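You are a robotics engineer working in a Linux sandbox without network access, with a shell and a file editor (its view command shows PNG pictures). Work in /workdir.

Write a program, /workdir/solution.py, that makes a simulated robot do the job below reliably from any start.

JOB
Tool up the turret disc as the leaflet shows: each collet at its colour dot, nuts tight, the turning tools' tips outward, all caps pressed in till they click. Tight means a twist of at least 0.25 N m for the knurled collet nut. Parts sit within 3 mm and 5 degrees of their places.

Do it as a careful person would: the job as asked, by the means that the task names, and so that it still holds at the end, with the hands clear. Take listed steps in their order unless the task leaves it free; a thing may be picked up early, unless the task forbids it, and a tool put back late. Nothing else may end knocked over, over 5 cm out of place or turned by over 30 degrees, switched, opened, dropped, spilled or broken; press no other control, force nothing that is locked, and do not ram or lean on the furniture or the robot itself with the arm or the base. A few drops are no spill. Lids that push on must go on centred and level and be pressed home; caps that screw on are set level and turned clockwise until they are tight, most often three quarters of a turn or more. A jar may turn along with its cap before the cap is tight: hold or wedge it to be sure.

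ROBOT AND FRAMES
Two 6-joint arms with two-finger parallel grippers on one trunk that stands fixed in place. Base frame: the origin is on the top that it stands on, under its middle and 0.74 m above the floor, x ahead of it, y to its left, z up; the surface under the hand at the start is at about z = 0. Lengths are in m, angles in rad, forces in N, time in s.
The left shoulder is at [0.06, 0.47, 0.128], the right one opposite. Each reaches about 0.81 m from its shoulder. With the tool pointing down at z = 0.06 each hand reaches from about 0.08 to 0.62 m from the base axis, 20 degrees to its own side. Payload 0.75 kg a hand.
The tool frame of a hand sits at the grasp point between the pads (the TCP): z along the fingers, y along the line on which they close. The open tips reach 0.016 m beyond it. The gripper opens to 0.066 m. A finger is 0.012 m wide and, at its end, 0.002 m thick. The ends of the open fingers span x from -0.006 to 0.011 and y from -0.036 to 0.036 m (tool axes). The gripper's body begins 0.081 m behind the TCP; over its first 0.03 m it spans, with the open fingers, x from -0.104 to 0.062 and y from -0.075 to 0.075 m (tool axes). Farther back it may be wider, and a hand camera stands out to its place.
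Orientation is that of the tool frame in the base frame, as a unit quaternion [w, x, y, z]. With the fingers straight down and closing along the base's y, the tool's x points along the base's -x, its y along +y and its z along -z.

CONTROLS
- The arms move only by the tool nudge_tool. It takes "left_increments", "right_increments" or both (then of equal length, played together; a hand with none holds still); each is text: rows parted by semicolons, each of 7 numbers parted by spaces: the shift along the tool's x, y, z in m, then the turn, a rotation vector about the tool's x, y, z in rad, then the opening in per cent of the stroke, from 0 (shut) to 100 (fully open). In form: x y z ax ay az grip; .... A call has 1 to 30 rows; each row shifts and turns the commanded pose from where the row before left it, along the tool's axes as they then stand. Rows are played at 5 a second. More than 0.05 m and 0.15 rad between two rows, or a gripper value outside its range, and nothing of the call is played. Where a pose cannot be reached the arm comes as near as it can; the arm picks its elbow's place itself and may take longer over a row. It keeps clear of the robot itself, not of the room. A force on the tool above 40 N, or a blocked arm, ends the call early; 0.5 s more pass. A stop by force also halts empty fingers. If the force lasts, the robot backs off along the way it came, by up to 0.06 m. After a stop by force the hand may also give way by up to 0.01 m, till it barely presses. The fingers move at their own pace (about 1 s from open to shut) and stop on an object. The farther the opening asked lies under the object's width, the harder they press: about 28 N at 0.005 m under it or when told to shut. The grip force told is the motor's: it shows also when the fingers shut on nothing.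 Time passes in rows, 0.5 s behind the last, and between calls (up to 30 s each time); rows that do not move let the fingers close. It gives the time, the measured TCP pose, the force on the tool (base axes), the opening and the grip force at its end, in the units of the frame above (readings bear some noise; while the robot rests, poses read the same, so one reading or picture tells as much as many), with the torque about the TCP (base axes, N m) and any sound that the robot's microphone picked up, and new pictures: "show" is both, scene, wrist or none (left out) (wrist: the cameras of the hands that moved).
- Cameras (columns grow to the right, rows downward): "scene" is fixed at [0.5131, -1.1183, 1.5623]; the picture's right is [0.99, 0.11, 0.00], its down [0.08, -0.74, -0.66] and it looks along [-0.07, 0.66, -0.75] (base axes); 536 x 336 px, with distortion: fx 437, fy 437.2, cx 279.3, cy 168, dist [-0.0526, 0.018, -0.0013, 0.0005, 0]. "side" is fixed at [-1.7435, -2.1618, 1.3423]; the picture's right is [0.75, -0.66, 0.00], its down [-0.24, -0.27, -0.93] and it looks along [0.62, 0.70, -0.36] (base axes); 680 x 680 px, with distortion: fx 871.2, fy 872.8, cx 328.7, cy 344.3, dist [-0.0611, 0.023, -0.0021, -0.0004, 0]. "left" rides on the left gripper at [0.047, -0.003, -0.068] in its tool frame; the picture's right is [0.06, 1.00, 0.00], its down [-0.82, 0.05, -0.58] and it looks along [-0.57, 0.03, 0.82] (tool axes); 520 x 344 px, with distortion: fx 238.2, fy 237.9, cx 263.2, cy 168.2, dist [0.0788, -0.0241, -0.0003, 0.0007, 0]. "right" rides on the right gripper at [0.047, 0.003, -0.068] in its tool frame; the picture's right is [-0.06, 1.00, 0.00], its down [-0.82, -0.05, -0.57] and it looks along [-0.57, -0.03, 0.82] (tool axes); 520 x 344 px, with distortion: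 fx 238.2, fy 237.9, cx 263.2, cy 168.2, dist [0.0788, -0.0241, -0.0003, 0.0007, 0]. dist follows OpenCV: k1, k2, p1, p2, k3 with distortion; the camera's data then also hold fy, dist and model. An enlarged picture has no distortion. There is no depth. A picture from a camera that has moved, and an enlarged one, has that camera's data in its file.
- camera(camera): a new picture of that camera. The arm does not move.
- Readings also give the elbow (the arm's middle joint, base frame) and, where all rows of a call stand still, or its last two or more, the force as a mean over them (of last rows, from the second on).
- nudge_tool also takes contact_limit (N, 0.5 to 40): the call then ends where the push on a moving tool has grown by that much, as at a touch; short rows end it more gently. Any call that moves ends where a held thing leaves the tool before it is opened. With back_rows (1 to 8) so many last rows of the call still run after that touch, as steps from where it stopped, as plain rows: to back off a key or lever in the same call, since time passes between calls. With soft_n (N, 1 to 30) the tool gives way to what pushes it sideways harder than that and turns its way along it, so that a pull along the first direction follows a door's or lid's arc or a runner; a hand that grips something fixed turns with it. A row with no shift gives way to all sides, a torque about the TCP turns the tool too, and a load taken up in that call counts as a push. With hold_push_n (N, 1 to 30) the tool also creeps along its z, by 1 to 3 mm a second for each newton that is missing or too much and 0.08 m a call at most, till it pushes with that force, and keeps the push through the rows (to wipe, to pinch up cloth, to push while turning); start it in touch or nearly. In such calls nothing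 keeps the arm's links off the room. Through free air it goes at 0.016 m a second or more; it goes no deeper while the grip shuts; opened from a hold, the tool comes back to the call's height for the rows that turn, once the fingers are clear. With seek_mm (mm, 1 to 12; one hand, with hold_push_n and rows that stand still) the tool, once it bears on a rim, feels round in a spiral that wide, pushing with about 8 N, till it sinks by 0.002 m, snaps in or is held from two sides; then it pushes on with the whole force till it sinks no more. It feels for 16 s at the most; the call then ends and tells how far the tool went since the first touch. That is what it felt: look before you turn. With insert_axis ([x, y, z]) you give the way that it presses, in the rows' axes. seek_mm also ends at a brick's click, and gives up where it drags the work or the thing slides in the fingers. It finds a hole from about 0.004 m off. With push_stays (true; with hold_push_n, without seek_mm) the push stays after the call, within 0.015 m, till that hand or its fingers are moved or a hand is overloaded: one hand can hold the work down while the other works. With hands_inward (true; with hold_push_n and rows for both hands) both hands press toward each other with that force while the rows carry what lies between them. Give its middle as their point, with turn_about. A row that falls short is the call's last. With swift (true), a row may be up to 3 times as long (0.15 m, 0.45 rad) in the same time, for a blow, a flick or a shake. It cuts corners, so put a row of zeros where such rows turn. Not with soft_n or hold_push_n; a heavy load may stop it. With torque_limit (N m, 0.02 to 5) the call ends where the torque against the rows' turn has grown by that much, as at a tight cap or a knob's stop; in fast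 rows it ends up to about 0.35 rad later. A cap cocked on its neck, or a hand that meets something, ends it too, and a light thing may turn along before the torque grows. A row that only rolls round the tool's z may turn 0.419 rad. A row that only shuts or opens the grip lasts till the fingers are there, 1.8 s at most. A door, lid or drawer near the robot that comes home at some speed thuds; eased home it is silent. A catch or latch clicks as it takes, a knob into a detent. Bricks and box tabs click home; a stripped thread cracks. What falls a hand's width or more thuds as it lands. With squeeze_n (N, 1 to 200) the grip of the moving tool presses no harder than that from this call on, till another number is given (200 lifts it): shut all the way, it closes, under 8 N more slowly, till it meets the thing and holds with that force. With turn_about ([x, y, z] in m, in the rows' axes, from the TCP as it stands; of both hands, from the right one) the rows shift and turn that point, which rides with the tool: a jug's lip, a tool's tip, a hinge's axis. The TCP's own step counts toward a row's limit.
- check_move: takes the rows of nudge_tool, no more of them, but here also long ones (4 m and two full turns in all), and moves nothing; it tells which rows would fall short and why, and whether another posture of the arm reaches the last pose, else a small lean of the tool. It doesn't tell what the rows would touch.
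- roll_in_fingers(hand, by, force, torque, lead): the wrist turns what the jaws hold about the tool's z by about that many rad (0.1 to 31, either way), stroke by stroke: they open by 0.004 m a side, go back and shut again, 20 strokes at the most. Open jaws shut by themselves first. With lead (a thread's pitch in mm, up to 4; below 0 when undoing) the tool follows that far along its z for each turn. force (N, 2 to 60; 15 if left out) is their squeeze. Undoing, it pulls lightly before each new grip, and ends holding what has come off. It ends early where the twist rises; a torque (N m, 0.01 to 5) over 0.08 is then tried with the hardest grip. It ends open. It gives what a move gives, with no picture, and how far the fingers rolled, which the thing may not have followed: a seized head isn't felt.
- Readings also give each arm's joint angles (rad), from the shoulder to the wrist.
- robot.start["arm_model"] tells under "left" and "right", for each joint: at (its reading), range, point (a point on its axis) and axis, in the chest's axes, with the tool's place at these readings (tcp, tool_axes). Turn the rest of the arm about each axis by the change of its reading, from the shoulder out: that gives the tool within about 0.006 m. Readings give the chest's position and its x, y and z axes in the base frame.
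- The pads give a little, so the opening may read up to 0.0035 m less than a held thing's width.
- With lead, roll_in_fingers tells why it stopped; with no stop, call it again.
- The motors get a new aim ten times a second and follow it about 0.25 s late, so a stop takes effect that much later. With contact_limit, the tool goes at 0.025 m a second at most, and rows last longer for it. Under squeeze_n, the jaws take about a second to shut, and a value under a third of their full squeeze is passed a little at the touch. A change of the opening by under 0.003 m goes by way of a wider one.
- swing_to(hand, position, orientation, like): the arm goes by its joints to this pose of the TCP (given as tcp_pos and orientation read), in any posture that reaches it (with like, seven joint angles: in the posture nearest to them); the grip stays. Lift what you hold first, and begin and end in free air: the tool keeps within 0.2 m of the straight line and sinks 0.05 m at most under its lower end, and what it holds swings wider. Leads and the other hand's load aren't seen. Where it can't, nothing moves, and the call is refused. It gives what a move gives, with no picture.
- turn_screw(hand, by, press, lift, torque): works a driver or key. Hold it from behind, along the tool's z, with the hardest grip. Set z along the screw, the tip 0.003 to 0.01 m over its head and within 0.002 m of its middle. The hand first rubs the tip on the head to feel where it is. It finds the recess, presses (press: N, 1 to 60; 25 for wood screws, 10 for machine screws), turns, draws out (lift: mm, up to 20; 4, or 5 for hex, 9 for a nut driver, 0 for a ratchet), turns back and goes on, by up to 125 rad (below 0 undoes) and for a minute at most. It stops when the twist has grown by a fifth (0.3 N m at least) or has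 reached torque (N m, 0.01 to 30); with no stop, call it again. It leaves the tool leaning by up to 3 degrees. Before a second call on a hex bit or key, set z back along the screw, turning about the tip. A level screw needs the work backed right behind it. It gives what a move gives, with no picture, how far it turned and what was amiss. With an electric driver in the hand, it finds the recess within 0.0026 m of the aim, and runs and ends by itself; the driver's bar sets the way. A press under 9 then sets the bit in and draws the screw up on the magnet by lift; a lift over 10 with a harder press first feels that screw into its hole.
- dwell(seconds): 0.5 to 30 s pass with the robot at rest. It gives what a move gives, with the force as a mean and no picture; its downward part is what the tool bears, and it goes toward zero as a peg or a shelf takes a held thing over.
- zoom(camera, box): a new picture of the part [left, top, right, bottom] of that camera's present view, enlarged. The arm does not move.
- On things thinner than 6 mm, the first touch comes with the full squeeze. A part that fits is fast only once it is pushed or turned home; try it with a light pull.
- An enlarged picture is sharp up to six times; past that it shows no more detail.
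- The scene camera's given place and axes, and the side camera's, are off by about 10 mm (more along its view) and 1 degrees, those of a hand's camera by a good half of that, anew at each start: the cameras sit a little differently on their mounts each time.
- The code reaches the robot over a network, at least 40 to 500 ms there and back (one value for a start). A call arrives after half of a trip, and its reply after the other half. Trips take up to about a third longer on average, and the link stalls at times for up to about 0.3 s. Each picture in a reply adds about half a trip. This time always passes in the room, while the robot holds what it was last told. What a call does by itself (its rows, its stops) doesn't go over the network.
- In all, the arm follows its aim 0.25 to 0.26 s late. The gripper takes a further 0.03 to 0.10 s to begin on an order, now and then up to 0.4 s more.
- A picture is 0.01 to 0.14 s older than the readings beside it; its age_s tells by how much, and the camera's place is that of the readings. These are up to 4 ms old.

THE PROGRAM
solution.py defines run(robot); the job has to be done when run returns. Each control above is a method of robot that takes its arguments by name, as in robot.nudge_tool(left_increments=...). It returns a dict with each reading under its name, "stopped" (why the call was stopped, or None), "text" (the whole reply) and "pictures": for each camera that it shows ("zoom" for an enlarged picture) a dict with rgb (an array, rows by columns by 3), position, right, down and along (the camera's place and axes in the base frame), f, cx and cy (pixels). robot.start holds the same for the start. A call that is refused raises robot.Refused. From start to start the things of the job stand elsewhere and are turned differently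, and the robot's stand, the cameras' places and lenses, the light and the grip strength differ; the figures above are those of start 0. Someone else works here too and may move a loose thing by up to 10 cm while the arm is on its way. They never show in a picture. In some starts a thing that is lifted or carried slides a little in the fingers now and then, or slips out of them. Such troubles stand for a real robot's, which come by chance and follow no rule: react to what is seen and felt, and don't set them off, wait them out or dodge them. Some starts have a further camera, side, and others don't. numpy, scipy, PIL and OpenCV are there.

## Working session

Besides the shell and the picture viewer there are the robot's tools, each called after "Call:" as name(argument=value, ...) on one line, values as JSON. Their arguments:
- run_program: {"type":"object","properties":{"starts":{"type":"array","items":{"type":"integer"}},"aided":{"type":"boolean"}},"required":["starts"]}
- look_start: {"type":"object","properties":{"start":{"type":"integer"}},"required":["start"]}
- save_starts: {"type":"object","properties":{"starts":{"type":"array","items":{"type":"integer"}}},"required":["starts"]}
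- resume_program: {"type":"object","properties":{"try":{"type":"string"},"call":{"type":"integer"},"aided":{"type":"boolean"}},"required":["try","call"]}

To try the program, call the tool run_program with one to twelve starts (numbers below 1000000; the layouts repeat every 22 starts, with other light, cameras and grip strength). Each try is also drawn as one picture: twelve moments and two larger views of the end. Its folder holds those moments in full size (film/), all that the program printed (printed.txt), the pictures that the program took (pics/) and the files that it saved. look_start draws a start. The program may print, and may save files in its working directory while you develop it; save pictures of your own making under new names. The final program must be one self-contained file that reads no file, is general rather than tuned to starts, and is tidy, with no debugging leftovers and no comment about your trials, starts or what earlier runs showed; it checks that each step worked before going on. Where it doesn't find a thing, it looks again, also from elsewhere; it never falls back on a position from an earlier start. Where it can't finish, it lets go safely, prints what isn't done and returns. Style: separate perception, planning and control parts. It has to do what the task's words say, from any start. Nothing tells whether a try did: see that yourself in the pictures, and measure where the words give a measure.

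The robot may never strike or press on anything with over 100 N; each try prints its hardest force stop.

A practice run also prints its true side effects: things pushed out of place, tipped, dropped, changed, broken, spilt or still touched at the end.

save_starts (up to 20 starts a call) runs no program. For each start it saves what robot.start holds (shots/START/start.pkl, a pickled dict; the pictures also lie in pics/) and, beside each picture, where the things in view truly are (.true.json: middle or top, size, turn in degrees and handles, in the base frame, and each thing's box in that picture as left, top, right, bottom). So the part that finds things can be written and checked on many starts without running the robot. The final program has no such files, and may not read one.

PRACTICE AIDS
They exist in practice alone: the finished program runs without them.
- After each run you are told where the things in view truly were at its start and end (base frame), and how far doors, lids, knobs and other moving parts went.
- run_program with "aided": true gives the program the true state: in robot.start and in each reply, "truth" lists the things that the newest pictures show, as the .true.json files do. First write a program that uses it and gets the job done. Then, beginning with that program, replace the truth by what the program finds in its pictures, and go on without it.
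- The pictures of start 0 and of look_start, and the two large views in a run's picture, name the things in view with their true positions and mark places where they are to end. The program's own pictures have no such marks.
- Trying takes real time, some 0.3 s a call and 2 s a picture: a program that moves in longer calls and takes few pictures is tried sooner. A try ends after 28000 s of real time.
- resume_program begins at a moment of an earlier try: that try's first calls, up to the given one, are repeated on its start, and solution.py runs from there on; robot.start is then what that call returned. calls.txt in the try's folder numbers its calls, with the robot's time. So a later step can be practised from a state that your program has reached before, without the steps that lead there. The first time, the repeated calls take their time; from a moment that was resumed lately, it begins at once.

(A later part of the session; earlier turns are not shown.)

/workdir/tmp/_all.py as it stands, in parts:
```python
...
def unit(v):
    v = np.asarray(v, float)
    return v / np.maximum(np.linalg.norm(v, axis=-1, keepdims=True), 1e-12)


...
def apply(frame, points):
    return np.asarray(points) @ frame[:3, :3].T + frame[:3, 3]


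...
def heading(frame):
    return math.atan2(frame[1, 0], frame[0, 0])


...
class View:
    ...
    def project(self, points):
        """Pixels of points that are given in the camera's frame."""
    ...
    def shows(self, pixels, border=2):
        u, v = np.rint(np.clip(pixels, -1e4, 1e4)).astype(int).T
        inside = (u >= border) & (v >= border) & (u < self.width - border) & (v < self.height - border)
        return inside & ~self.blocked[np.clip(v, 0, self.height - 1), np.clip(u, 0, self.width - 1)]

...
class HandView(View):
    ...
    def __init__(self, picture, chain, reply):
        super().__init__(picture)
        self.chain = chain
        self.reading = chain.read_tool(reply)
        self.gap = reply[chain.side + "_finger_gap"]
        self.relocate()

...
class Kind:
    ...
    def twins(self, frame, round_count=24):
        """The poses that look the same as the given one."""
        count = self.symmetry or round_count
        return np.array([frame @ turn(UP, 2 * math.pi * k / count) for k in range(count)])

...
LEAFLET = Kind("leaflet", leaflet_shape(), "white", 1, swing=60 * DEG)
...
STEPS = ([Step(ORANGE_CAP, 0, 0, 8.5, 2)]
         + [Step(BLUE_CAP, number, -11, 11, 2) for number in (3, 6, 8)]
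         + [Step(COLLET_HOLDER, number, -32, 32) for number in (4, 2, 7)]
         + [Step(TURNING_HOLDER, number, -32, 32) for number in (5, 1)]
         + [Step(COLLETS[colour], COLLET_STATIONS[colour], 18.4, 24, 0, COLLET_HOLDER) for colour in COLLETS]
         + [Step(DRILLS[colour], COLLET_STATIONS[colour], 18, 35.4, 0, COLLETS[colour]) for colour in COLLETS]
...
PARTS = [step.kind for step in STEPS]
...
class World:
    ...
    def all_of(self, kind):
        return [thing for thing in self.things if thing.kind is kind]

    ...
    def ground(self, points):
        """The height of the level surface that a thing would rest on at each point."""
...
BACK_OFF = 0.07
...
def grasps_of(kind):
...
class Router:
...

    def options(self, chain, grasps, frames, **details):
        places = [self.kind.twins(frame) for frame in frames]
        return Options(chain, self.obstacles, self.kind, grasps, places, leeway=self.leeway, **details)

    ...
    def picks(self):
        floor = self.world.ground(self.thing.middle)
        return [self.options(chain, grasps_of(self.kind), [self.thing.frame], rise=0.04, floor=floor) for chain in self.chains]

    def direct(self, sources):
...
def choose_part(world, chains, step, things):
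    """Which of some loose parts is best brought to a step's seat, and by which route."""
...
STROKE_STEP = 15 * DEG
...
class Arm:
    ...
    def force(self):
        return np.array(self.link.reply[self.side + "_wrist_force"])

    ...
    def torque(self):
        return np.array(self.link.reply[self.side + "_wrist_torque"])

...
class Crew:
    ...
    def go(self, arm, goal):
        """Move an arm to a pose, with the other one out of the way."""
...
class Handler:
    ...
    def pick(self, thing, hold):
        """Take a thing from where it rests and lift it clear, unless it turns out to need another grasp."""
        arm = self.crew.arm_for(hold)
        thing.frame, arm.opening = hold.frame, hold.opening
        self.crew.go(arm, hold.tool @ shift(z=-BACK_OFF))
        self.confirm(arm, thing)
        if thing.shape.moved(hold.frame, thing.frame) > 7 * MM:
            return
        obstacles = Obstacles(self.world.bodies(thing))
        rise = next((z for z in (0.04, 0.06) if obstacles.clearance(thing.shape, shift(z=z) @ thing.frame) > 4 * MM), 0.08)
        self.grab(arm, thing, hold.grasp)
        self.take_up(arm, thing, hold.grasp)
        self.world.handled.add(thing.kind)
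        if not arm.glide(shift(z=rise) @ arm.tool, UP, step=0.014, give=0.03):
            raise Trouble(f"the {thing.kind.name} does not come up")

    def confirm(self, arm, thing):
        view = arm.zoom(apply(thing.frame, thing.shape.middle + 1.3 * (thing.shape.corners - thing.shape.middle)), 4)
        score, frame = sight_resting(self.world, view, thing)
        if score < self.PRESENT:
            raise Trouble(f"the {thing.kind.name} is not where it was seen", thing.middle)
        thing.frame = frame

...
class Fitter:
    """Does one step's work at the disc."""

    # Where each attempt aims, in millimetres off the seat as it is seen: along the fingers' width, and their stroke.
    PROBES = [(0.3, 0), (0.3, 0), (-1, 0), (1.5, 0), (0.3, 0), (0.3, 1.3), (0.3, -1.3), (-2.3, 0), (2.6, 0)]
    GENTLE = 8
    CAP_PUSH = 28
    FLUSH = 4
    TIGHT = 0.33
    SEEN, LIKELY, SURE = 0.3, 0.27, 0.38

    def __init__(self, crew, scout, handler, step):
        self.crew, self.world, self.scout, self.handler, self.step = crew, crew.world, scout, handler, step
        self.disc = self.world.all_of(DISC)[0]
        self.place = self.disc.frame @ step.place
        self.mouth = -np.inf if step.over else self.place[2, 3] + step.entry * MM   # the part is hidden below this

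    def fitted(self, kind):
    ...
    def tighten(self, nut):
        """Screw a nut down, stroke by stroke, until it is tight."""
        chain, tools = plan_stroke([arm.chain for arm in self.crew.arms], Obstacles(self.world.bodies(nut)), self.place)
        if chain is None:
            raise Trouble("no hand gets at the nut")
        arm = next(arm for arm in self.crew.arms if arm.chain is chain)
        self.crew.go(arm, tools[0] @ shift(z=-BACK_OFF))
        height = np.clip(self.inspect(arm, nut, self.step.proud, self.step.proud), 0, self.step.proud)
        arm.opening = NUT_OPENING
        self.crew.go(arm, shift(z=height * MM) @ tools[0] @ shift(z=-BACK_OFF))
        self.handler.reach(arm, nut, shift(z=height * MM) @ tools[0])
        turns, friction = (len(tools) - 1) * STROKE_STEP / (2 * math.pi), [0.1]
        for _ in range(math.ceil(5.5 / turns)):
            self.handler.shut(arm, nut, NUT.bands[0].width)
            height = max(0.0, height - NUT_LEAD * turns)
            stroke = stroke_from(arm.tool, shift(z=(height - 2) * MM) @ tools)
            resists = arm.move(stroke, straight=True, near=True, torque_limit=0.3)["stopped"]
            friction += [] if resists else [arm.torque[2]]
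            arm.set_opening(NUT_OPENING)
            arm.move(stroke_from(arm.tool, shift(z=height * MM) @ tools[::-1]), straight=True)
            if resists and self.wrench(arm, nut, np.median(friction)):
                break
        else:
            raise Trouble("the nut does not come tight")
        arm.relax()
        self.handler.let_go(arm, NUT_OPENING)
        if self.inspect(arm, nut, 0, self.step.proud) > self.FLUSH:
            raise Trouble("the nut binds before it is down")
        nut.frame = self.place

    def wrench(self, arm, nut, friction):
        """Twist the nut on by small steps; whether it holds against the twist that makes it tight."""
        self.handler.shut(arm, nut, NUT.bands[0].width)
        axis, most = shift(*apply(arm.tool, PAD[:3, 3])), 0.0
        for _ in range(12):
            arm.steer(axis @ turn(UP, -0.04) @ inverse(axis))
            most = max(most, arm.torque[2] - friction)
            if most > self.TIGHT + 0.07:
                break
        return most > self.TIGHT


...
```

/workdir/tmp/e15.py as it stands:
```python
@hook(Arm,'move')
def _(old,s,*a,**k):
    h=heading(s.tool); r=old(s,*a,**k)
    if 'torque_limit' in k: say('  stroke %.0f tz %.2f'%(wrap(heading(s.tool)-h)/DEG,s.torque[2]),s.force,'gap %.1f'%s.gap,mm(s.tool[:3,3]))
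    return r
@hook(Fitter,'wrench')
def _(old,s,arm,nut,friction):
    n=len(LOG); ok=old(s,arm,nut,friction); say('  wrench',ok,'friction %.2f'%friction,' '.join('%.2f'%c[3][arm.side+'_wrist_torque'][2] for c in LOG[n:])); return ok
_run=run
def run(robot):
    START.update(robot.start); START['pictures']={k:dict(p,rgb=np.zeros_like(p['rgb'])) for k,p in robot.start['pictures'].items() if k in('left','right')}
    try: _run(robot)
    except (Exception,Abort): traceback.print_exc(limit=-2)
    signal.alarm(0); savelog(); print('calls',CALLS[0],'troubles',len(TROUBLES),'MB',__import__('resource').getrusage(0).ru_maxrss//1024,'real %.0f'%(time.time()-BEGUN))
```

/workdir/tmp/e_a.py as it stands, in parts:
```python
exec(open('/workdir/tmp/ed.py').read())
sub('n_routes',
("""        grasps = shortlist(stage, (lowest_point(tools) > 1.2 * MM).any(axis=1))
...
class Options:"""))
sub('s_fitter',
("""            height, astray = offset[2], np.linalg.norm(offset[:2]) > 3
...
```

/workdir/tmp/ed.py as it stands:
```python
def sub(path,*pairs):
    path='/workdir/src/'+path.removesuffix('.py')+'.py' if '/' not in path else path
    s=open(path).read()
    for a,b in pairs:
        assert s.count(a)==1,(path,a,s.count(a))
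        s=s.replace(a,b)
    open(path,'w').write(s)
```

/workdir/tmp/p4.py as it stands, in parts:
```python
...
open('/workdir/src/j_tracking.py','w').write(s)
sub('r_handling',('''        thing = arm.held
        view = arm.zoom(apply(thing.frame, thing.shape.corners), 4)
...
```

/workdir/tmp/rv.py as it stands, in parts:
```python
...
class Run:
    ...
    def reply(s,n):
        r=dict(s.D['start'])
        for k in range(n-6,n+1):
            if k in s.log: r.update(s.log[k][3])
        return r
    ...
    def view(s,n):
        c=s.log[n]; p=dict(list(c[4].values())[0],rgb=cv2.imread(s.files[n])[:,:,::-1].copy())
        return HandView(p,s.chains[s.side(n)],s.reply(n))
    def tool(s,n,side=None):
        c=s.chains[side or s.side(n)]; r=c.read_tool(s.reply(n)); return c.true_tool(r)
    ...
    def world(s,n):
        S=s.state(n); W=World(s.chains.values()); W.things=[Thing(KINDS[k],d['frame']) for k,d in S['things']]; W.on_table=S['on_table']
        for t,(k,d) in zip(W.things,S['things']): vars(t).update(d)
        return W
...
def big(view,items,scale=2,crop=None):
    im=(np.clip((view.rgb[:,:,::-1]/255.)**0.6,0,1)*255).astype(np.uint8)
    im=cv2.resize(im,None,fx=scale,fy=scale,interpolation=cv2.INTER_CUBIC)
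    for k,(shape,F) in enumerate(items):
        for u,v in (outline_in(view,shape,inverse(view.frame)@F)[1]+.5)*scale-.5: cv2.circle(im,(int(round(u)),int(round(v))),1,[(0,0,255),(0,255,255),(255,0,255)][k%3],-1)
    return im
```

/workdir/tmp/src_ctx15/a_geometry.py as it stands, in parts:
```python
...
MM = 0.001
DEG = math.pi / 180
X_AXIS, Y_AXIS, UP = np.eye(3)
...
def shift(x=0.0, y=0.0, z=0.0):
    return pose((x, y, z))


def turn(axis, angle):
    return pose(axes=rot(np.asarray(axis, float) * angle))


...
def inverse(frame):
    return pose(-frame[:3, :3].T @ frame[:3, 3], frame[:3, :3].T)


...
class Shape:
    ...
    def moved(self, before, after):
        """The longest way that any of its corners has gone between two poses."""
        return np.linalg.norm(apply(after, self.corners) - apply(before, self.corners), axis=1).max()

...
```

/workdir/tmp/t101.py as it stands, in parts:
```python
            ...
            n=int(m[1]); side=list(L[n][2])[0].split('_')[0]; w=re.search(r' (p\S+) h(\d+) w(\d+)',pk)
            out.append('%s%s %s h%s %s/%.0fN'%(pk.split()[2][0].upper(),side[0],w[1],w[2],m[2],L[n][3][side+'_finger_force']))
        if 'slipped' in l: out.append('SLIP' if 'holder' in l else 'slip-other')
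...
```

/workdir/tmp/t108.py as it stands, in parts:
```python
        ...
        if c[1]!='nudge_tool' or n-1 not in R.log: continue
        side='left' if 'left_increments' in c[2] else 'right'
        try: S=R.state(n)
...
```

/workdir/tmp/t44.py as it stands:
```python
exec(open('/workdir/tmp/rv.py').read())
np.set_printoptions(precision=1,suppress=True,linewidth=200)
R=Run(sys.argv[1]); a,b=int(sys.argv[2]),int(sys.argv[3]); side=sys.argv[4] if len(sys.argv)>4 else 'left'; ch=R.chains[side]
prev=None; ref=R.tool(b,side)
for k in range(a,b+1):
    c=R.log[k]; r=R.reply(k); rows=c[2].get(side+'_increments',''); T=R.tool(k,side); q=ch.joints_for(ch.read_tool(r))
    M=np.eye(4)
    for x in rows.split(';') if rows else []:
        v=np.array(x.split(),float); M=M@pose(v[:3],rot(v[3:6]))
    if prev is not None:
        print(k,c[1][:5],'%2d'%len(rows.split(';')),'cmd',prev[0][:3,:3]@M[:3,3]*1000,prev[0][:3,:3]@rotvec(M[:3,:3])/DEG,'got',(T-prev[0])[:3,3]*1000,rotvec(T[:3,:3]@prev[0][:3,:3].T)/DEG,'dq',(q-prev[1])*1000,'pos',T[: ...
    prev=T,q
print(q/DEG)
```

```bash
cd /workdir && cat > tmp/t122.py <<'E'
exec(open('/workdir/tmp/rv.py').read())
R=Run('041_start167')
for n in (1595,1600,1602,1604):
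    T=R.tool(n,'right'); print(n,np.round(T[:3],3), R.log[n][1])
E
python tmp/t122.py; python tmp/t44.py 041_start167 1594 1607 right | cut -c1-170
```

```text
1595 [[ 0.666 -0.737  0.116  0.151]
 [-0.746 -0.661  0.081 -0.033]
 [ 0.017 -0.141 -0.99   0.087]] zoom
1600 [[ 0.651 -0.749  0.121  0.161]
 [-0.759 -0.647  0.079 -0.026]
 [ 0.019 -0.143 -0.989  0.021]] nudge_tool
1602 [[ 0.653 -0.748  0.121  0.161]
 [-0.757 -0.648  0.079 -0.026]
 [ 0.02  -0.143 -0.989  0.019]] nudge_tool
1604 [[ 0.648 -0.753  0.114  0.162]
 [-0.76  -0.648  0.04  -0.028]
 [ 0.044 -0.113 -0.993  0.029]] nudge_tool
1595 zoom  1 cmd [0. 0. 0.] [0. 0. 0.] got [0. 0. 0.] [0. 0. 0.] dq [0. 0. 0. 0. 0. 0.] pos [151.  -32.5  86.9] F [0.3 2.4 3.7] 
1596 nudge  3 cmd [  6.9   4.9 -42. ] [ 0.1  0.1 -1.4] got [  6.8   5.  -42.8] [ 0. -0. -1.] dq [ -12.6   77.9   33.9   -9.1 -111.3   21.5] pos [157.8 -27.6  44.1] F [0.6
1597 nudge  1 cmd [ 1.4  0.6 -5.9] [0. 0. 0.] got [ 1.4  0.8 -6. ] [ 0.  -0.  -0.1] dq [ -2.6  12.5   2.2  -1.3 -14.7   1.8] pos [159.2 -26.7  38.1] F [-0.3  1.7  3.5] 
1598 nudge  1 cmd [ 0.7  0.3 -6. ] [0. 0. 0.] got [ 1.4  0.6 -5.8] [-0.  -0.1 -0. ] dq [ -1.8  12.1   2.2  -3.7 -13.8   2. ] pos [160.5 -26.1  32.2] F [0.2 1.6 3.4] 
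1599 nudge  1 cmd [ 0.   0.2 -6. ] [0. 0. 0.] got [ 0.4  0.8 -5.9] [-0.  -0.   0.1] dq [ -0.4  12.2   2.4  -1.6 -14.6   0.6] pos [160.9 -25.3  26.3] F [-0.2  1.4  2.9] 
1600 nudge  1 cmd [ 0.4 -0.2 -6. ] [0. 0. 0.] got [ 0.4 -0.6 -5.6] [-0. -0. -0.] dq [ -0.9   8.1   8.1  -1.8 -16.1   2.2] pos [161.2 -25.9  20.7] F [-0.1  0.9  3.6] 
1601 nudge  1 cmd [ 0.2  0.3 -1.3] [0. 0. 0.] got [ 0.9 -0.4 -1.6] [ 0.   0.  -0.1] dq [-2.2  2.2  2.5 -0.4 -4.8  0.5] pos [162.2 -26.3  19.1] F [0.1 1.4 6.7] 
1602 nudge  1 cmd [0. 0. 0.] [0. 0. 0.] got [-0.7 -0.2 -0.6] [-0.  -0.   0.3] dq [ 1.4  0.   2.3 -0.2 -2.4 -2.7] pos [161.5 -26.5  18.5] F [-1.2 -2.8  5. ] 
1603 nudge  1 cmd [ 0.2 -0.4 14. ] [0. 0. 0.] got [ 0.2 -5.4  0.2] [-1.6  0.4 -0.4] dq [-3.   0.2 -3.   4.2 31.2 -1.3] pos [161.7 -31.8  18.7] F [-0.5 -2.  -5.4] 
1604 nudge  1 cmd [ 0.3  5.3 14. ] [0. 0. 0.] got [ 0.5  3.4 10.6] [-0.6  0.1  0. ] dq [  0.5  -2.4 -37.5   3.3  50.2  -7.1] pos [162.2 -28.5  29.3] F [-0.4 -0.1 -6.8] 
1605 nudge  1 cmd [-0.3  2.1 14. ] [0. 0. 0.] got [ 0.2  1.1 14. ] [ 0.   0.  -0.1] dq [ -0.2 -18.9 -21.6   3.8  40.1  -5.5] pos [162.4 -27.4  43.3] F [-0.7 -1.2 -7.1] 
1606 nudge  1 cmd [-0.6  1.1 14. ] [0. 0. 0.] got [-1.9  2.8 13.9] [0.  0.  0.1] dq [  5.1 -12.9 -30.4   3.3  43.6  -2.1] pos [160.5 -24.6  57.2] F [ 0.6  0.8 -6.7] 
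1607 nudge  1 cmd [ 1.  -1.9  1.8] [0. 0. 0.] got [ 0.1 -0.3  2.8] [ 0.1 -0.   0.1] dq [-0.1 -6.  -0.5 -0.2  4.3 -2.6] pos [160.5 -24.9  60. ] F [ 0.2  3.1 -5.3] 
[ 80.1  22.8  92.1  -8.3  62.2 -49.3]
```

```bash
cd /workdir && python - <<'E'
exec(open('tmp/ed.py').read())
sub('n_routes',("""    def options(self, chain, grasps, frames, **details):
        places = [self.kind.twins(frame) for frame in frames]
""","""    def options(self, chain, grasps, frames, slants=(0,), **details):
        places = [np.vstack([self.kind.twins(frame @ turn(UP, slant * DEG)) for slant in slants]) for frame in frames]
"""),("""        floor = self.world.ground(self.thing.middle)
        return [self.options(chain, grasps_of(self.kind), [self.thing.frame], rise=0.04, floor=floor) for chain in self.chains]
""","""        \"\"\"Each arm's options to take the part. In a nook a square shank may be taken aslant: the jaws square it.\"\"\"
        slants = (0, 8, -8) if self.leeway and self.kind.symmetry == 1 else (0,)
        return [self.options(chain, grasps_of(self.kind), [self.thing.frame], slants, rise=0.04,
                             floor=self.world.ground(self.thing.middle)) for chain in self.chains]
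"""))
sub('r_handling',("""        thing.frame, arm.opening = hold.frame, hold.opening
        self.crew.go(arm, hold.tool @ shift(z=-BACK_OFF))
        self.confirm(arm, thing)
        if thing.shape.moved(hold.frame, thing.frame) > 7 * MM:
            return
""","""        expected, arm.opening = thing.frame, hold.opening
        self.crew.go(arm, hold.tool @ shift(z=-BACK_OFF))
        self.confirm(arm, thing)
        if thing.shape.moved(expected, thing.frame) > 7 * MM:
            return
        thing.frame = thing.frame @ inverse(expected) @ hold.frame
"""))
E
tmp/mk.sh tmp/devlog.py tmp/e15.py; cat > tmp/t123.py <<'E'
exec(open('/workdir/tmp/rv.py').read())
R=Run('041_start167'); step=STEPS[-1]; chains=list(R.chains.values())
for n in (1302,1342,1383,1423,1464,1510,1551):
    W=R.world(n); W.setbacks=[]
    t=[t for t in W.things if t.kind in PARTS and not t.fitted][0]
    t0=time.time(); th,r=choose_part(W,chains,step,[t]); print(n,round(r.cost,1),r.way,r.start.grasp and r.start.grasp.family[1:],r.start.opening,r.start.chain and np.round(r.start.tool[:3,2],2),round(time.time()-t0,1))
E
python tmp/t123.py; grep -n "def moved" -A4 src/a_geometry.py; grep -n "pick" tmp/devlog.py
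```

```text
3154 solution.py
1302 9.3 air (90, np.int64(90)) 28 [ 0.12  0.1  -0.99] 2.3
1342 8.9 air (90, np.int64(100)) 28 [ 0.22 -0.07 -0.97] 1.2
1383 inf  None 0.0 None 1.6
1423 9.5 air (90, np.int64(90)) 28 [ 0.1   0.06 -0.99] 1.3
1464 inf  None 0.0 None 1.5
1510 9.7 air (90, np.int64(90)) 28 [ 0.12  0.05 -0.99] 1.4
1551 inf  None 0.0 None 2.0
275:    def moved(self, before, after):
276-        """The longest way that any of its corners has gone between two poses."""
277-        return np.linalg.norm(apply(after, self.corners) - apply(before, self.corners), axis=1).max()
278-
279-    def seen_from(self, eye):
1:import pickle, time, traceback, base64, zlib, os
16:def savelog(name='log.pkl'): open('dev.txt','w').write('\n'.join(DEV)+'\n'); pickle.dump(dict(start=START,log=LOG,states=STATES,fits=FITS),open(name,'wb'))
23:    start,n,S=pickle.loads(zlib.decompress(base64.b64decode(RESUME))); START.update(start); CALLS[0]=n
68:@hook(Handler,'pick')
69:def _(old,s,thing,hold): say('pick',thing.kind.name,mm(thing.middle),'up %.1f'%thing.frame[2,2],desc(hold)); return old(s,thing,hold)
```

```bash
cd /workdir && sed -i 's/slants = (0, 8, -8) if/slants = range(-12, 13, 3) if/' src/n_routes.py && tmp/mk.sh tmp/devlog.py tmp/e15.py && python tmp/t123.py; for s in 163 164 165 166 167 168 169 170; do echo "== $s snaps $(grep -c snap runs/041_start$s/dev.txt) thud $(grep -c thud runs/041_start$s/dev.txt) lowerFalse $(grep -c 'lower False' runs/041_start$s/dev.txt)"; grep "wrench" runs/041_start$s/dev.txt | awk '{print $3,$5,$NF}' | tr '\n' ';'; echo; done
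```

```text
3154 solution.py
1302 9.4 air (90, np.int64(90)) 28 [ 0.09  0.07 -0.99] 2.8
1342 9.2 air (90, np.int64(90)) 28 [ 0.12  0.08 -0.99] 1.8
1383 inf  None 0.0 None 1.9
1423 inf  None 0.0 None 1.7
1464 8.1 air (90, np.int64(110)) 28 [ 0.3  -0.18 -0.94] 1.3
1510 inf  None 0.0 None 1.9
1551 8.0 air (90, np.int64(110)) 28 [ 0.33 -0.19 -0.92] 1.9
== 163 snaps 4 thud 0 lowerFalse 7
True 0.04 0.53;True 0.12 0.59;True 0.09 0.52;
== 164 snaps 4 thud 0 lowerFalse 6
True 0.10 0.43;True 0.10 0.51;True 0.08 0.54;
== 165 snaps 4 thud 0 lowerFalse 4
True 0.10 0.57;True 0.11 0.59;True 0.07 0.61;
== 166 snaps 4 thud 0 lowerFalse 5
True 0.07 0.64;True 0.10 0.51;True 0.07 0.48;
== 167 snaps 4 thud 1 lowerFalse 6
True 0.07 0.64;True 0.13 0.56;True 0.05 0.46;
== 168 snaps 4 thud 0 lowerFalse 19
True 0.07 0.60;True 0.12 0.56;True 0.07 0.64;
== 169 snaps 4 thud 0 lowerFalse 17
True 0.06 0.53;True 0.15 0.61;True 0.07 0.47;
== 170 snaps 4 thud 0 lowerFalse 4
True 0.07 0.52;True 0.07 0.48;True 0.10 0.29;
```

```bash
cd /workdir && grep -h "wrench" runs/041_start*/dev.txt | cut -c1-140; grep -n "lower False" runs/041_start168/dev.txt | cut -c1-60 | head -30; grep -n "^\[[0-9]*\] ==" runs/041_start168/dev.txt | cut -c1-70
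```

```text
[933]   wrench True friction 0.04 0.03 0.21 0.31 0.44 0.53
[1102]   wrench True friction 0.12 -0.09 0.23 0.38 0.48 0.52 0.59
[1200]   wrench True friction 0.09 0.01 0.22 0.13 0.10 0.38 0.52
[1156]   wrench True friction 0.10 -0.01 0.21 0.27 0.31 0.19 0.21 0.14 0.07 0.04 0.09 0.29 0.44 0.43
[1271]   wrench True friction 0.10 0.02 0.26 0.21 0.23 0.15 0.13 0.08 0.01 0.12 0.31 0.50 0.51
[1370]   wrench True friction 0.08 0.02 0.22 0.34 0.54
[867]   wrench True friction 0.10 -0.06 0.19 0.40 0.50 0.57
[978]   wrench True friction 0.11 -0.12 0.36 0.29 0.14 0.11 0.41 0.59
[1075]   wrench True friction 0.07 0.04 0.28 0.61
[957]   wrench True friction 0.07 0.04 0.10 0.43 0.64
[1070]   wrench True friction 0.10 -0.10 0.26 0.51
[1167]   wrench True friction 0.07 -0.02 0.20 0.48
[951]   wrench True friction 0.07 0.04 0.19 0.44 0.64
[1059]   wrench True friction 0.13 0.01 0.37 0.56
[1208]   wrench True friction 0.05 0.03 0.12 0.17 0.18 0.28 0.46
[1158]   wrench True friction 0.07 0.00 0.15 0.29 0.27 0.16 0.05 0.17 0.31 0.47 0.60
[1270]   wrench True friction 0.12 -0.13 0.36 0.45 0.56
[1425]   wrench True friction 0.07 -0.05 0.27 0.64
[1084]   wrench True friction 0.06 -0.01 0.26 0.53
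[1197]   wrench True friction 0.15 -0.14 0.55 0.61
[1295]   wrench True friction 0.07 0.00 0.10 0.47
[863]   wrench True friction 0.07 -0.03 0.06 0.11 0.18 0.39 0.43 0.52
[983]   wrench True friction 0.07 0.15 0.29 0.26 0.21 0.17 0.11 0.07 0.21 0.35 0.37 0.48
[1088]   wrench True friction 0.10 0.00 0.20 0.34 0.35 0.43 0.46 0.37 0.35 0.05 0.21 0.24 0.25 0.29
36:[263]  lower False (0.3, 0) 0.5,1.5,30 0.9,0.2,26 1.1,-0.
39:[279]  lower False (0.3, 0) 0.0,-0.6,28 1.3,-0.6,24 0.4,-
51:[332]  lower False (0.3, 0) 0.5,-0.9,46 -0.1,-0.5,42 2.0,
72:[433]  lower False (0.3, 0) -0.7,1.3,45 -0.0,3.0,41 -0.0,
75:[450]  lower False (0.3, 0) -0.5,1.5,52 1.0,-0.5,48 0.9,-
78:[466]  lower False (-1, 0) -1.3,-0.4,50 -1.0,0.0,45 -1.0,
81:[483]  lower False (1.5, 0) 2.3,-1.2,52 0.6,0.2,47 0.1,0.
84:[500]  lower False (0.3, 0) 1.0,0.0,52 0.7,-0.4,48 1.1,0.
87:[516]  lower False (0.3, 1.3) -0.0,1.2,52 0.5,1.7,48 0.4,
90:[533]  lower False (0.3, -1.3) 0.6,-0.4,49 0.2,-1.0,45 -0
95:[552]  lower False (0.3, 0) 0.9,-0.3,48 0.1,0.6,46 0.8,-0
107:[607]  lower False (0.3, 0) 0.6,0.2,45 1.4,-0.2,43 0.5,0
110:[628]  lower False (0.3, 0) -0.5,-0.8,48 0.5,-1.4,46 0.7
129:[720]  lower False (0.3, 0) 0.2,-1.4,49 -0.9,-0.7,47 1.1
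187:[960]  lower False (0.3, 0) 0.8,0.5,54 0.7,1.0,52 0.1,1.
262:[1311]  lower False (0.3, 0) -0.2,1.1,80 1.1,1.0,75 0.2,
266:[1342]  lower False (0.3, 0) -0.1,1.6,85 0.2,1.8,79 0.5,
314:[1577]  lower False (0.3, 0) -0.6,1.5,38 -1.1,1.1,36 -0.
318:[1596]  lower False (0.3, 0) 0.7,1.5,43 0.7,1.0,38 0.4,-
1:[0] == the survey t=0 real 0
2:[135] == the orange cap in the middle t=360 real 299
11:[171] == the blue cap at station 3 t=420 real 330
20:[204] == the blue cap at station 6 t=460 real 354
29:[238] == the blue cap at station 8 t=501 real 378
44:[303] == the collet holder at station 4 t=571 real 425
56:[366] == the collet holder at station 2 t=651 real 477
65:[407] == the collet holder at station 7 t=711 real 515
100:[579] == the turning holder at station 5 t=913 real 649
115:[656] == the turning holder at station 1 t=1006 real 706
134:[749] == the red collet at station 2 t=1167 real 814
144:[786] == the yellow collet at station 4 t=1212 real 845
154:[821] == the green collet at station 7 t=1258 real 877
169:[887] == the spot drill at station 2 t=1348 real 937
179:[924] == the twist drill at station 4 t=1391 real 966
193:[1010] == the reamer at station 7 t=1490 real 1046
207:[1063] == the nut at station 7 t=1561 real 1103
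227:[1164] == the nut at station 4 t=1771 real 1262
254:[1277] == the nut at station 2 t=2011 real 1451
282:[1432] == the facing tool at station 1 t=2274 real 1650
296:[1485] == the threading tool at station 5 t=2358 real 1706
324:[1623] == clearing the hands t=2576 real 1846
```

```bash
cd /workdir && cat > tmp/t124.py <<'E'
exec(open('/workdir/tmp/rv.py').read())
def show(name,a,b):
    R=Run(name); print(name)
    for n in range(a,b+1):
        c=R.log[n]
        if c[1]!='nudge_tool': continue
        side='left' if 'left_increments' in c[2] else 'right'
        T=R.tool(n,side); r=R.reply(n)
        print(n,'head %.1f'%(heading(T)/DEG),np.round(T[:3,3]*1e3,1),'tq',np.round(r[side+'_wrist_torque'],2),'F',np.round(r[side+'_wrist_force'],1),'gap %.1f'%(r[side+'_finger_gap']*1e3),r[side+'_finger_force'])
show('041_start170',1066,1090)
show('041_start164',1143,1157)
E
python tmp/t124.py; sed -n 65,99p runs/041_start168/dev.txt | cut -c1-260
```

```text
041_start170
1066 head -15.5 [300.2 -78.3 120.7] tq [-0.07 -0.17  0.02] F [-0.2 -1.2 -0.2] gap 40.2 22.4
1067 head -151.9 [299.2 -78.6 119.9] tq [-0.38 -0.16  0.04] F [-0.8 -1.1  4.2] gap 40.2 22.0
1068 head 135.2 [299.3 -78.2 119.3] tq [-0.51  0.1   0.08] F [2.8 4.2 7.2] gap 40.2 22.0
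1069 head 134.3 [299.6 -78.  119. ] tq [-0.12  0.19 -0.01] F [0.9 2.3 1.7] gap 54.3 0.1
1070 head -88.5 [300.6 -75.6 119.3] tq [-0.12  0.14 -0.01] F [4.3 5.3 1.7] gap 54.3 0.0
1071 head -15.7 [299.3 -76.8 116.9] tq [ 0.12 -0.01 -0.02] F [ 1.4  1.5 -1.9] gap 54.3 0.0
1072 head -15.6 [298.9 -77.9 117. ] tq [-0.05  0.22  0.01] F [0.4 0.9 0.5] gap 40.2 21.7
1073 head -78.4 [299.  -77.5 116.5] tq [-0.26  0.19 -0.09] F [3.1 4.8 1.6] gap 40.2 22.2
1074 head -77.8 [298.6 -78.2 116.6] tq [ 0.19 -0.07 -0.03] F [-3.  -3.8 -1.9] gap 54.3 0.1
1075 head -15.1 [298.7 -78.2 115.2] tq [-0.18  0.12 -0.01] F [ 2.   3.1 -0.3] gap 54.3 0.0
1076 head -14.9 [298.5 -78.4 115.2] tq [-0.41  0.23  0.  ] F [3.4 6.3 4.6] gap 40.2 21.7
1077 head -15.7 [298.7 -78.4 115.2] tq [-0.2   0.22  0.2 ] F [1.3 3.3 3.8] gap 40.2 21.8
1078 head -17.1 [298.7 -78.4 115.2] tq [-0.37  0.15  0.34] F [3.3 4.2 5.7] gap 40.2 21.9
1079 head -19.3 [299.2 -78.5 115.2] tq [-0.02  0.02  0.35] F [ 1.2 -1.6  4.1] gap 40.2 22.7
1080 head -21.0 [299.9 -78.6 115.2] tq [-0.2   0.18  0.43] F [ 1.8 -0.4  5.1] gap 40.2 22.0
1081 head -23.2 [300.4 -79.1 115.3] tq [-0.23  0.19  0.46] F [3.  0.2 6.5] gap 40.5 21.6
1082 head -26.1 [301.2 -79.3 115.1] tq [-0.09  0.07  0.37] F [-0.1 -4.3  3.4] gap 40.8 22.0
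1083 head -28.8 [302.  -79.9 115.1] tq [-0.31  0.27  0.35] F [1.6 0.  6.6] gap 40.8 22.4
1084 head -32.6 [303.8 -81.  115.5] tq [-0.05  0.19  0.05] F [ 0.3 -4.9  6.7] gap 40.5 22.5
1085 head -34.2 [304.2 -81.5 115.5] tq [-0.04  0.11  0.21] F [-0.9 -6.2  6.3] gap 40.0 21.7
1086 head -36.7 [304.3 -82.1 115.3] tq [-0.41  0.33  0.24] F [ 0.3 -4.6  9.2] gap 39.7 21.6
1087 head -38.6 [304.8 -82.6 115.4] tq [-0.18  0.24  0.25] F [-2.7 -8.9  9.5] gap 39.4 21.9
1088 head -40.8 [305.3 -83.2 115.8] tq [-0.12  0.3   0.29] F [-1.8 -8.   9. ] gap 39.2 22.0
1089 head -40.9 [305.  -83.7 115.6] tq [-0.5   0.15  0.29] F [-0.1 -0.9  8.7] gap 39.2 21.8
1090 head -42.1 [306.  -80.7 115.4] tq [-0.17  0.01  0.04] F [1.8 2.3 1. ] gap 54.0 0.1
041_start164
1143 head -104.1 [364.6 256.  115.5] tq [0.05 0.17 0.  ] F [ 9.3 -5.3  0.2] gap 54.2 0.1
1144 head -103.6 [365.1 256.6 115.5] tq [ 0.24  0.12 -0.01] F [ 9.8 -5.4 -0.7] gap 41.3 20.8
1145 head -104.5 [364.9 256.7 115.4] tq [ 0.14 -0.04  0.21] F [ 6.1 -4.7  1. ] gap 41.3 20.8
1146 head -106.2 [365.  257.1 115.4] tq [-0.03 -0.15  0.27] F [ 3.2 -2.  -0.6] gap 41.5 21.2
1147 head -108.7 [365.5 257.6 115.5] tq [-0.12 -0.04  0.31] F [ 3.6 -3.3 -0.9] gap 41.5 20.8
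1148 head -111.1 [365.5 258.5 115.9] tq [ 0.02 -0.27  0.19] F [-0.6 -0.1 -1.1] gap 41.5 20.7
1149 head -113.7 [365.8 258.7 116.2] tq [-0.03 -0.26  0.21] F [ 0.5  1.2 -1.2] gap 41.5 21.5
1150 head -116.0 [366.  258.8 116.6] tq [-0.03 -0.29  0.14] F [-0.3  1.1 -0.8] gap 41.3 20.8
1151 head -119.0 [366.1 258.8 117.4] tq [ 0.   -0.33  0.07] F [-1.7  1.8 -8.4] gap 41.0 20.3
1152 head -121.2 [366.1 258.5 117.6] tq [ 0.02 -0.18  0.04] F [ 3.4 -0.7 -4.9] gap 40.5 19.6
1153 head -123.2 [366.4 258.4 118. ] tq [ 0.06 -0.17  0.09] F [ 0.1  0.5 -7.6] gap 40.3 19.0
1154 head -124.1 [366.5 258.6 118.1] tq [-0.04 -0.21  0.29] F [ 0.4  1.3 -7.1] gap 40.3 18.2
1155 head -125.8 [366.9 258.9 118.2] tq [ 0.01 -0.25  0.44] F [-0.1  1.7 -6.2] gap 40.3 18.9
1156 head -127.3 [367.2 259.3 118.3] tq [ 0.07 -0.03  0.43] F [ 0.9  1.8 -5.3] gap 40.5 18.6
1157 head -128.2 [367.4 259.4 118.4] tq [ 0.07 -0.15  0.47] F [-2.5  1.  -5.9] gap 40.5 18.8
[407] == the collet holder at station 7 t=711 real 515
[407] pick collet holder [292.5 289.7  22.8] up 0.4 l p50 h41 w46 c0.6 o62
[410]  pre 0.61 [-0.8 -0.3 -0.1]
[417]  grabbed gap 45.8 [ 0.3 -0.8 -0.2 -0.1  0.1 -0.4]
[421] insert the collet holder at station 7 l p50 h42 w46 c1.9 o62
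[424]  held 0.52 [-0.6  0.7 -1.2] [-0.1 -0.1  0.1]
[426]  seat disc 0.71/228 [-0.  -0.2  1.2]
[433]  lower False (0.3, 0) -0.7,1.3,45 -0.0,3.0,41 -0.0,1.4,37 0.2,0.7,34 -0.1,0.1,31 -0.2,0.1,31(6N) -1.7,0.1,31(12N)
[439]  held 0.56 [-0.1  0.6 -0.4] [-0.  -2.2  0. ]
[441]  seat disc 0.67/301 [ 0.7 -0.3  1.3]
[450]  lower False (0.3, 0) -0.5,1.5,52 1.0,-0.5,48 0.9,-0.6,45 0.4,0.1,40 0.3,1.0,36 -0.0,-0.2,33 0.0,-0.1,31 -0.5,-0.1,30(7N) -3.4,0.0,31(13N)
[456]  held 0.55 [-0.1  0.7 -0.3] [ 0.1 -1.5 -0.1]
[458]  seat disc 0.64/306 [-0.1 -0.3  0.8]
[466]  lower False (-1, 0) -1.3,-0.4,50 -1.0,0.0,45 -1.0,0.5,41 -1.0,0.4,37 -1.5,-0.1,34 -1.9,-0.2,32 -2.9,-0.5,32(10N)
[472]  held 0.56 [-0.   0.7 -0.3] [ 0.1 -1.6 -0.2]
[474]  seat disc 0.62/321 [ 0.1 -0.2  1. ]
[483]  lower False (1.5, 0) 2.3,-1.2,52 0.6,0.2,47 0.1,0.1,44 1.1,1.2,40 1.5,0.2,36 1.5,0.4,33 1.1,-0.3,30 0.4,0.0,30(6N) -1.2,0.1,30(11N)
[489]  held 0.54 [ 0.   0.6 -0.2] [ 0.1 -0.7 -0.2]
[491]  seat disc 0.63/327 [ 0.2 -0.5  1.4]
[500]  lower False (0.3, 0) 1.0,0.0,52 0.7,-0.4,48 1.1,0.4,45 0.6,-0.4,40 -0.6,0.3,37 -0.8,1.6,34 0.3,0.9,30 0.3,0.8,30(6N) -1.9,0.6,30(13N)
[506]  held 0.54 [-0.   0.6 -0.2] [ 0.2 -0.3 -0. ]
[508]  seat disc 0.63/329 [ 0.5 -0.8  1.3]
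[516]  lower False (0.3, 1.3) -0.0,1.2,52 0.5,1.7,48 0.4,2.0,44 -0.2,1.2,40 0.4,2.1,37 -0.0,1.3,33 0.3,1.2,30 0.3,0.8,30(9N)
[522]  held 0.55 [-0.   0.6  0.2] [0.3 0.9 0.2]
[524]  seat disc 0.64/318 [ 0.  -0.4  1.2]
[533]  lower False (0.3, -1.3) 0.6,-0.4,49 0.2,-1.0,45 -0.8,0.0,40 -0.9,0.2,37 0.8,-0.7,33 0.6,-0.2,30 -0.7,-0.1,31(7N) -2.3,-0.4,31(11N)
[539]  held 0.54 [-0.   0.6 -0.3] [ 0.3 -1.7 -0.2]
[539] insert the collet holder at station 7 l p57 h41 w46 c2.4 o62
[542]  held 0.52 [-0.   0.7 -0.1] [ 0.2  0.  -0.1]
[544]  seat disc 0.60/180 [0.7 0.7 0.2]
[552]  lower False (0.3, 0) 0.9,-0.3,48 0.1,0.6,46 0.8,-0.5,41 0.7,0.9,37 0.8,0.3,34 0.5,1.0,30 -0.7,0.4,30(9N)
[558]  held 0.55 [0.1 0.7 0.4] [-0.   2.8 -0.3]
[560]  seat disc 0.61/183 [0.1 0.4 0.2]
[571]  lower True (0.3, 0) -0.1,0.2,51 0.4,0.3,46 0.3,0.2,43 0.7,-0.0,38 0.4,-0.1,35 -0.0,-0.3,34 -0.3,-0.3,30 0.0,-0.0,25 -0.2,0.2,18 -0.1,0.3,10 -0.3,0.3,5(11N)
[579]  done 0.53 [1.  0.2 0.4] tilt 0.2
```

```bash
cd /workdir && python - <<'E'
exec(open('tmp/ed.py').read())
sub('s_fitter',("    TIGHT = 0.33\n","    TIGHT, FIRM = 0.33, 0.4\n"),
("""        turns, friction = (len(tools) - 1) * STROKE_STEP / (2 * math.pi), [0.1]
""","""        turns, friction, twists = (len(tools) - 1) * STROKE_STEP / (2 * math.pi), [0.1], [0.0, 0.0]
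"""),
("""            if resists and self.wrench(arm, nut, np.median(friction)):
                break
""","""            twists = sorted(twists + [self.wrench(arm, nut, np.median(friction))]) if resists else twists
            if twists[-1] > self.FIRM or twists[-2] > self.TIGHT:
                break
"""),
('''        """Screw a nut down, stroke by stroke, until it is tight."""''','''        """Screw a nut down, stroke by stroke, until it has stood a firm twist, or a tight one twice."""'''),
('''by small steps; whether it holds against the twist that makes it tight."""''','''by small steps; returns the greatest twist that it stood."""'''),
("""            if most > self.TIGHT + 0.07:
                break
        return most > self.TIGHT""","""            if most > self.FIRM:
                break
        return most"""))
E
sed -i "s/say('  wrench',ok,/say('  wrench %.2f'%ok,/" tmp/e15.py; sed -i 's/slants = range(-12, 13, 3) if/slants = range(-12, 13, 2) if/' src/n_routes.py; tmp/mk.sh tmp/devlog.py tmp/e15.py && python tmp/t123.py; ls runs/041_start164/*done.png | tail -6; grep -n "==\|done" runs/041_start164/dev.txt | tail -18
```

```text
3155 solution.py
1302 9.3 air (90, np.int64(90)) 28 [ 0.12  0.1  -0.99] 3.5
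1342 8.9 air (90, np.int64(100)) 28 [ 0.22 -0.07 -0.97] 1.8
1383 inf  None 0.0 None 2.0
1423 9.5 air (90, np.int64(90)) 28 [ 0.1   0.06 -0.99] 1.7
1464 8.1 air (90, np.int64(110)) 28 [ 0.3  -0.18 -0.94] 1.8
1510 9.7 air (90, np.int64(90)) 28 [ 0.12  0.05 -0.99] 2.2
1551 8.0 air (90, np.int64(110)) 28 [ 0.34 -0.18 -0.92] 2.5
runs/041_start164/n1278_done.png
runs/041_start164/n1321_done.png
runs/041_start164/n1325_done.png
runs/041_start164/n1377_done.png
runs/041_start164/n1462_done.png
runs/041_start164/n1522_done.png
179:[1058]  done 0.68 [-0.4  0.4  0.8] tilt 0.4
180:[1058] == the nut at station 7 t=1822 real 1238
189:[1100]  done 0.61 [0.2 0.5 5.8] tilt 0.5
190:[1102]  done 0.74 [-0.4  0.5  5.8] tilt 0.5
199:[1164]  done 0.78 [-0.3  1.1  1. ] tilt 0.5
200:[1164] == the nut at station 4 t=2042 real 1403
209:[1210]  done 0.66 [0.4 0.2 5.8] tilt 0.1
210:[1212]  done 0.63 [-0.1  0.1  5.5] tilt 0.1
223:[1278]  done 0.56 [ 0.5 -0.   1.3] tilt 0.5
224:[1278] == the nut at station 2 t=2302 real 1601
233:[1321]  done 0.76 [-0.4 -0.1  5.4] tilt 0.5
234:[1325]  done 0.69 [-0.8  1.   5.8] tilt 0.8
243:[1377]  done 0.70 [-0.5  0.1  0.3] tilt 0.4
244:[1377] == the facing tool at station 1 t=2519 real 1760
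257:[1462]  done 0.62 [ 0.  -0.6 -1.7] tilt 0.7
258:[1462] == the threading tool at station 5 t=2694 real 1866
273:[1522]  done 0.60 [ 0.1 -0.3  0.9] tilt 0.1
274:[1522] == clearing the hands t=2805 real 1938
```

```bash
cd /workdir && python - <<'E'
import cv2,numpy as np,glob,pickle
ims=[cv2.imread('runs/041_start164/n1377_done.png')]
# last wide hand-camera picture of each run that shows the disc
exec(open('/workdir/tmp/rv.py').read())
for s in range(163,171):
    R=Run('041_start%d'%s)
    n=max(n for n in R.files if R.log[n][1]=='camera')
    ims.append(big(R.view(n),[],1))
ims=[cv2.resize(i,(520,344)) for i in ims]
cv2.imwrite('tmp/v.png',np.vstack([np.hstack(ims[k:k+3]) for k in (0,3,6)]))
E
```

```text
(no output)
```

View /workdir/tmp/v.png

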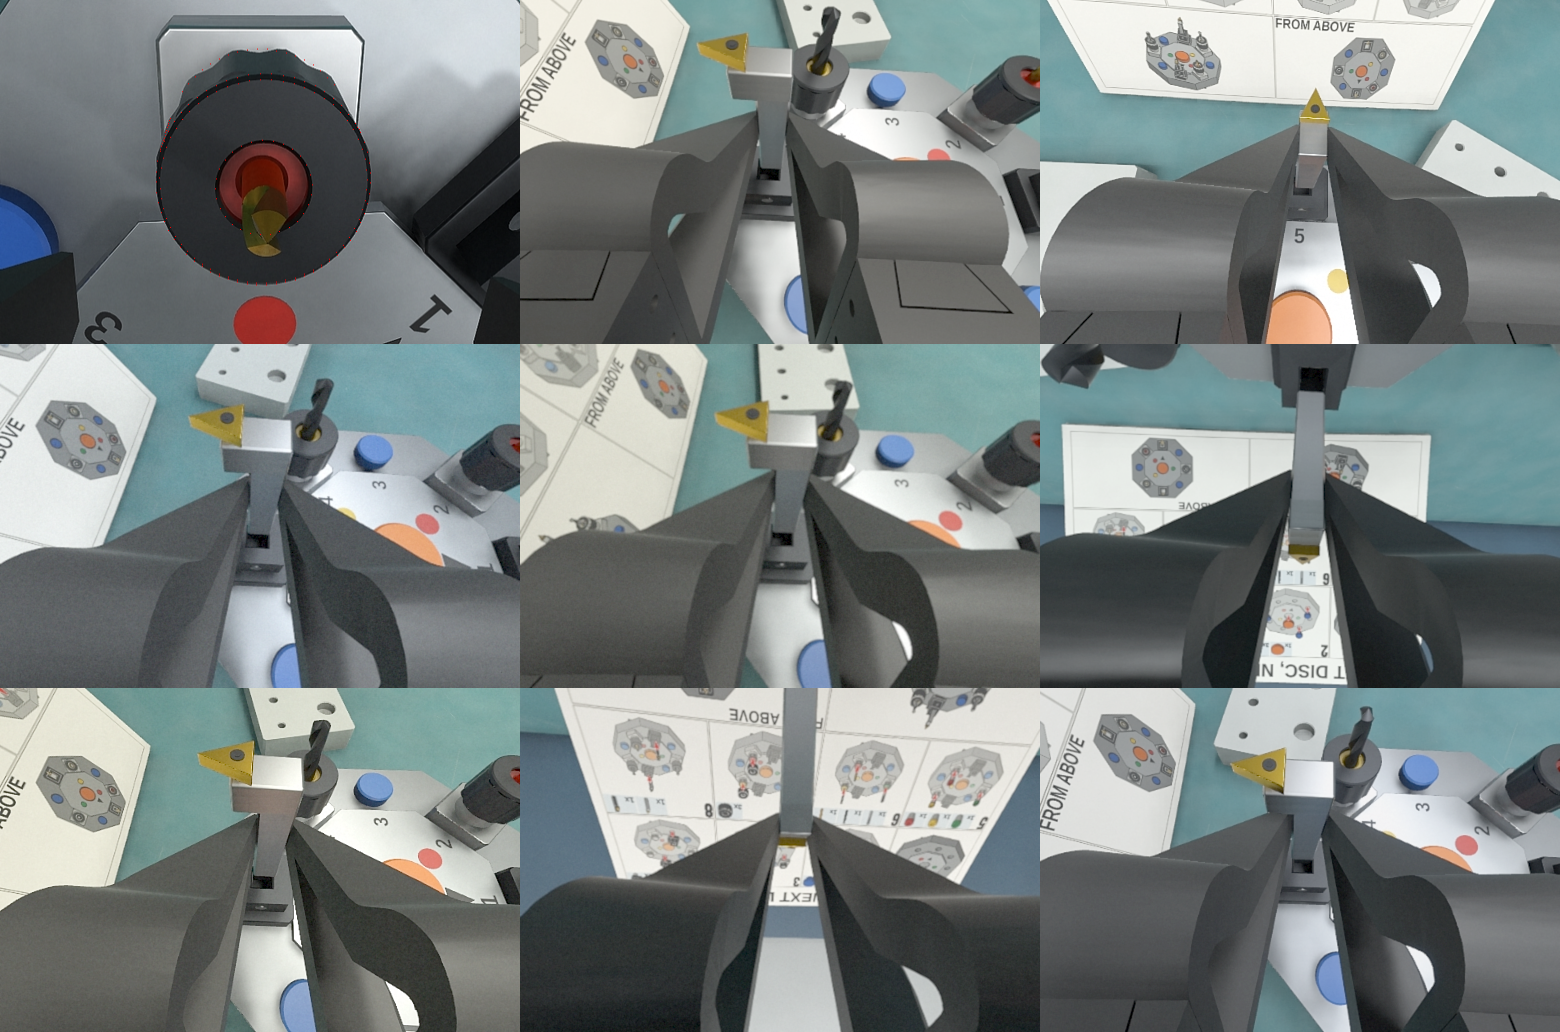

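```bash
cd /workdir && cat > tmp/t125.py <<'E'
exec(open('/workdir/tmp/rv.py').read())
tiles=[]
for name in sys.argv[1:]:
    R=Run(name); ks=sorted(R.D['states']); W=R.world(ks[-1]); L=W.all_of(LEAFLET)[0].frame
    u,v=np.meshgrid(np.linspace(210,-210,630),np.linspace(1,0,446))
    P=apply(L,np.stack([143*v,u,260*v],-1).reshape(-1,3)*MM)
    best=np.zeros(len(P)); out=np.zeros((len(P),3),np.uint8)
    normal=L[:3,:3]@unit(np.array([-260,0,143.]))
    cands=[]
    for n in R.files:
        if R.log[n][1]!='camera' or n>250: continue
        V=R.view(n); loc=apply(inverse(V.frame),P[::97]); px=V.project(loc); ok=V.shows(px)&(loc[:,2]>0.05)
        d=V.frame[:3,3]-P[::97]; r=np.linalg.norm(d,axis=1); q=ok*(d@normal/r)/r**2/np.maximum(loc[:,2]/r,0.2)**3
        cands.append((q.sum(),n))
    for _,n in sorted(cands)[::-1][:4]:
        V=R.view(n); loc=apply(inverse(V.frame),P); px=V.project(loc); ok=V.shows(px)&(loc[:,2]>0.05)
        d=V.frame[:3,3]-P; r=np.linalg.norm(d,axis=1); q=ok*(d@normal/r)/r**2/np.maximum(loc[:,2]/r,0.2)**3
        im=cv2.remap(V.rgb[:,:,::-1].astype(np.uint8).copy(),px[:,0].reshape(446,630).astype(np.float32),px[:,1].reshape(446,630).astype(np.float32),cv2.INTER_CUBIC).reshape(-1,3)
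        m=q>best*1.5; out[m]=im[m]; best[m]=q[m]
    tiles.append(cv2.resize(out.reshape(446,630,3),(500,354)))
while len(tiles)%4: tiles.append(tiles[0]*0)
cv2.imwrite('tmp/v.png',np.vstack([np.hstack(tiles[k:k+4]) for k in range(0,len(tiles),4)]))
E
python tmp/t125.py 040_start{155,156,157,158,159,160,161,162} 041_start{163,164,165,166,167,168,169,170}
```

```text
(no output)
```

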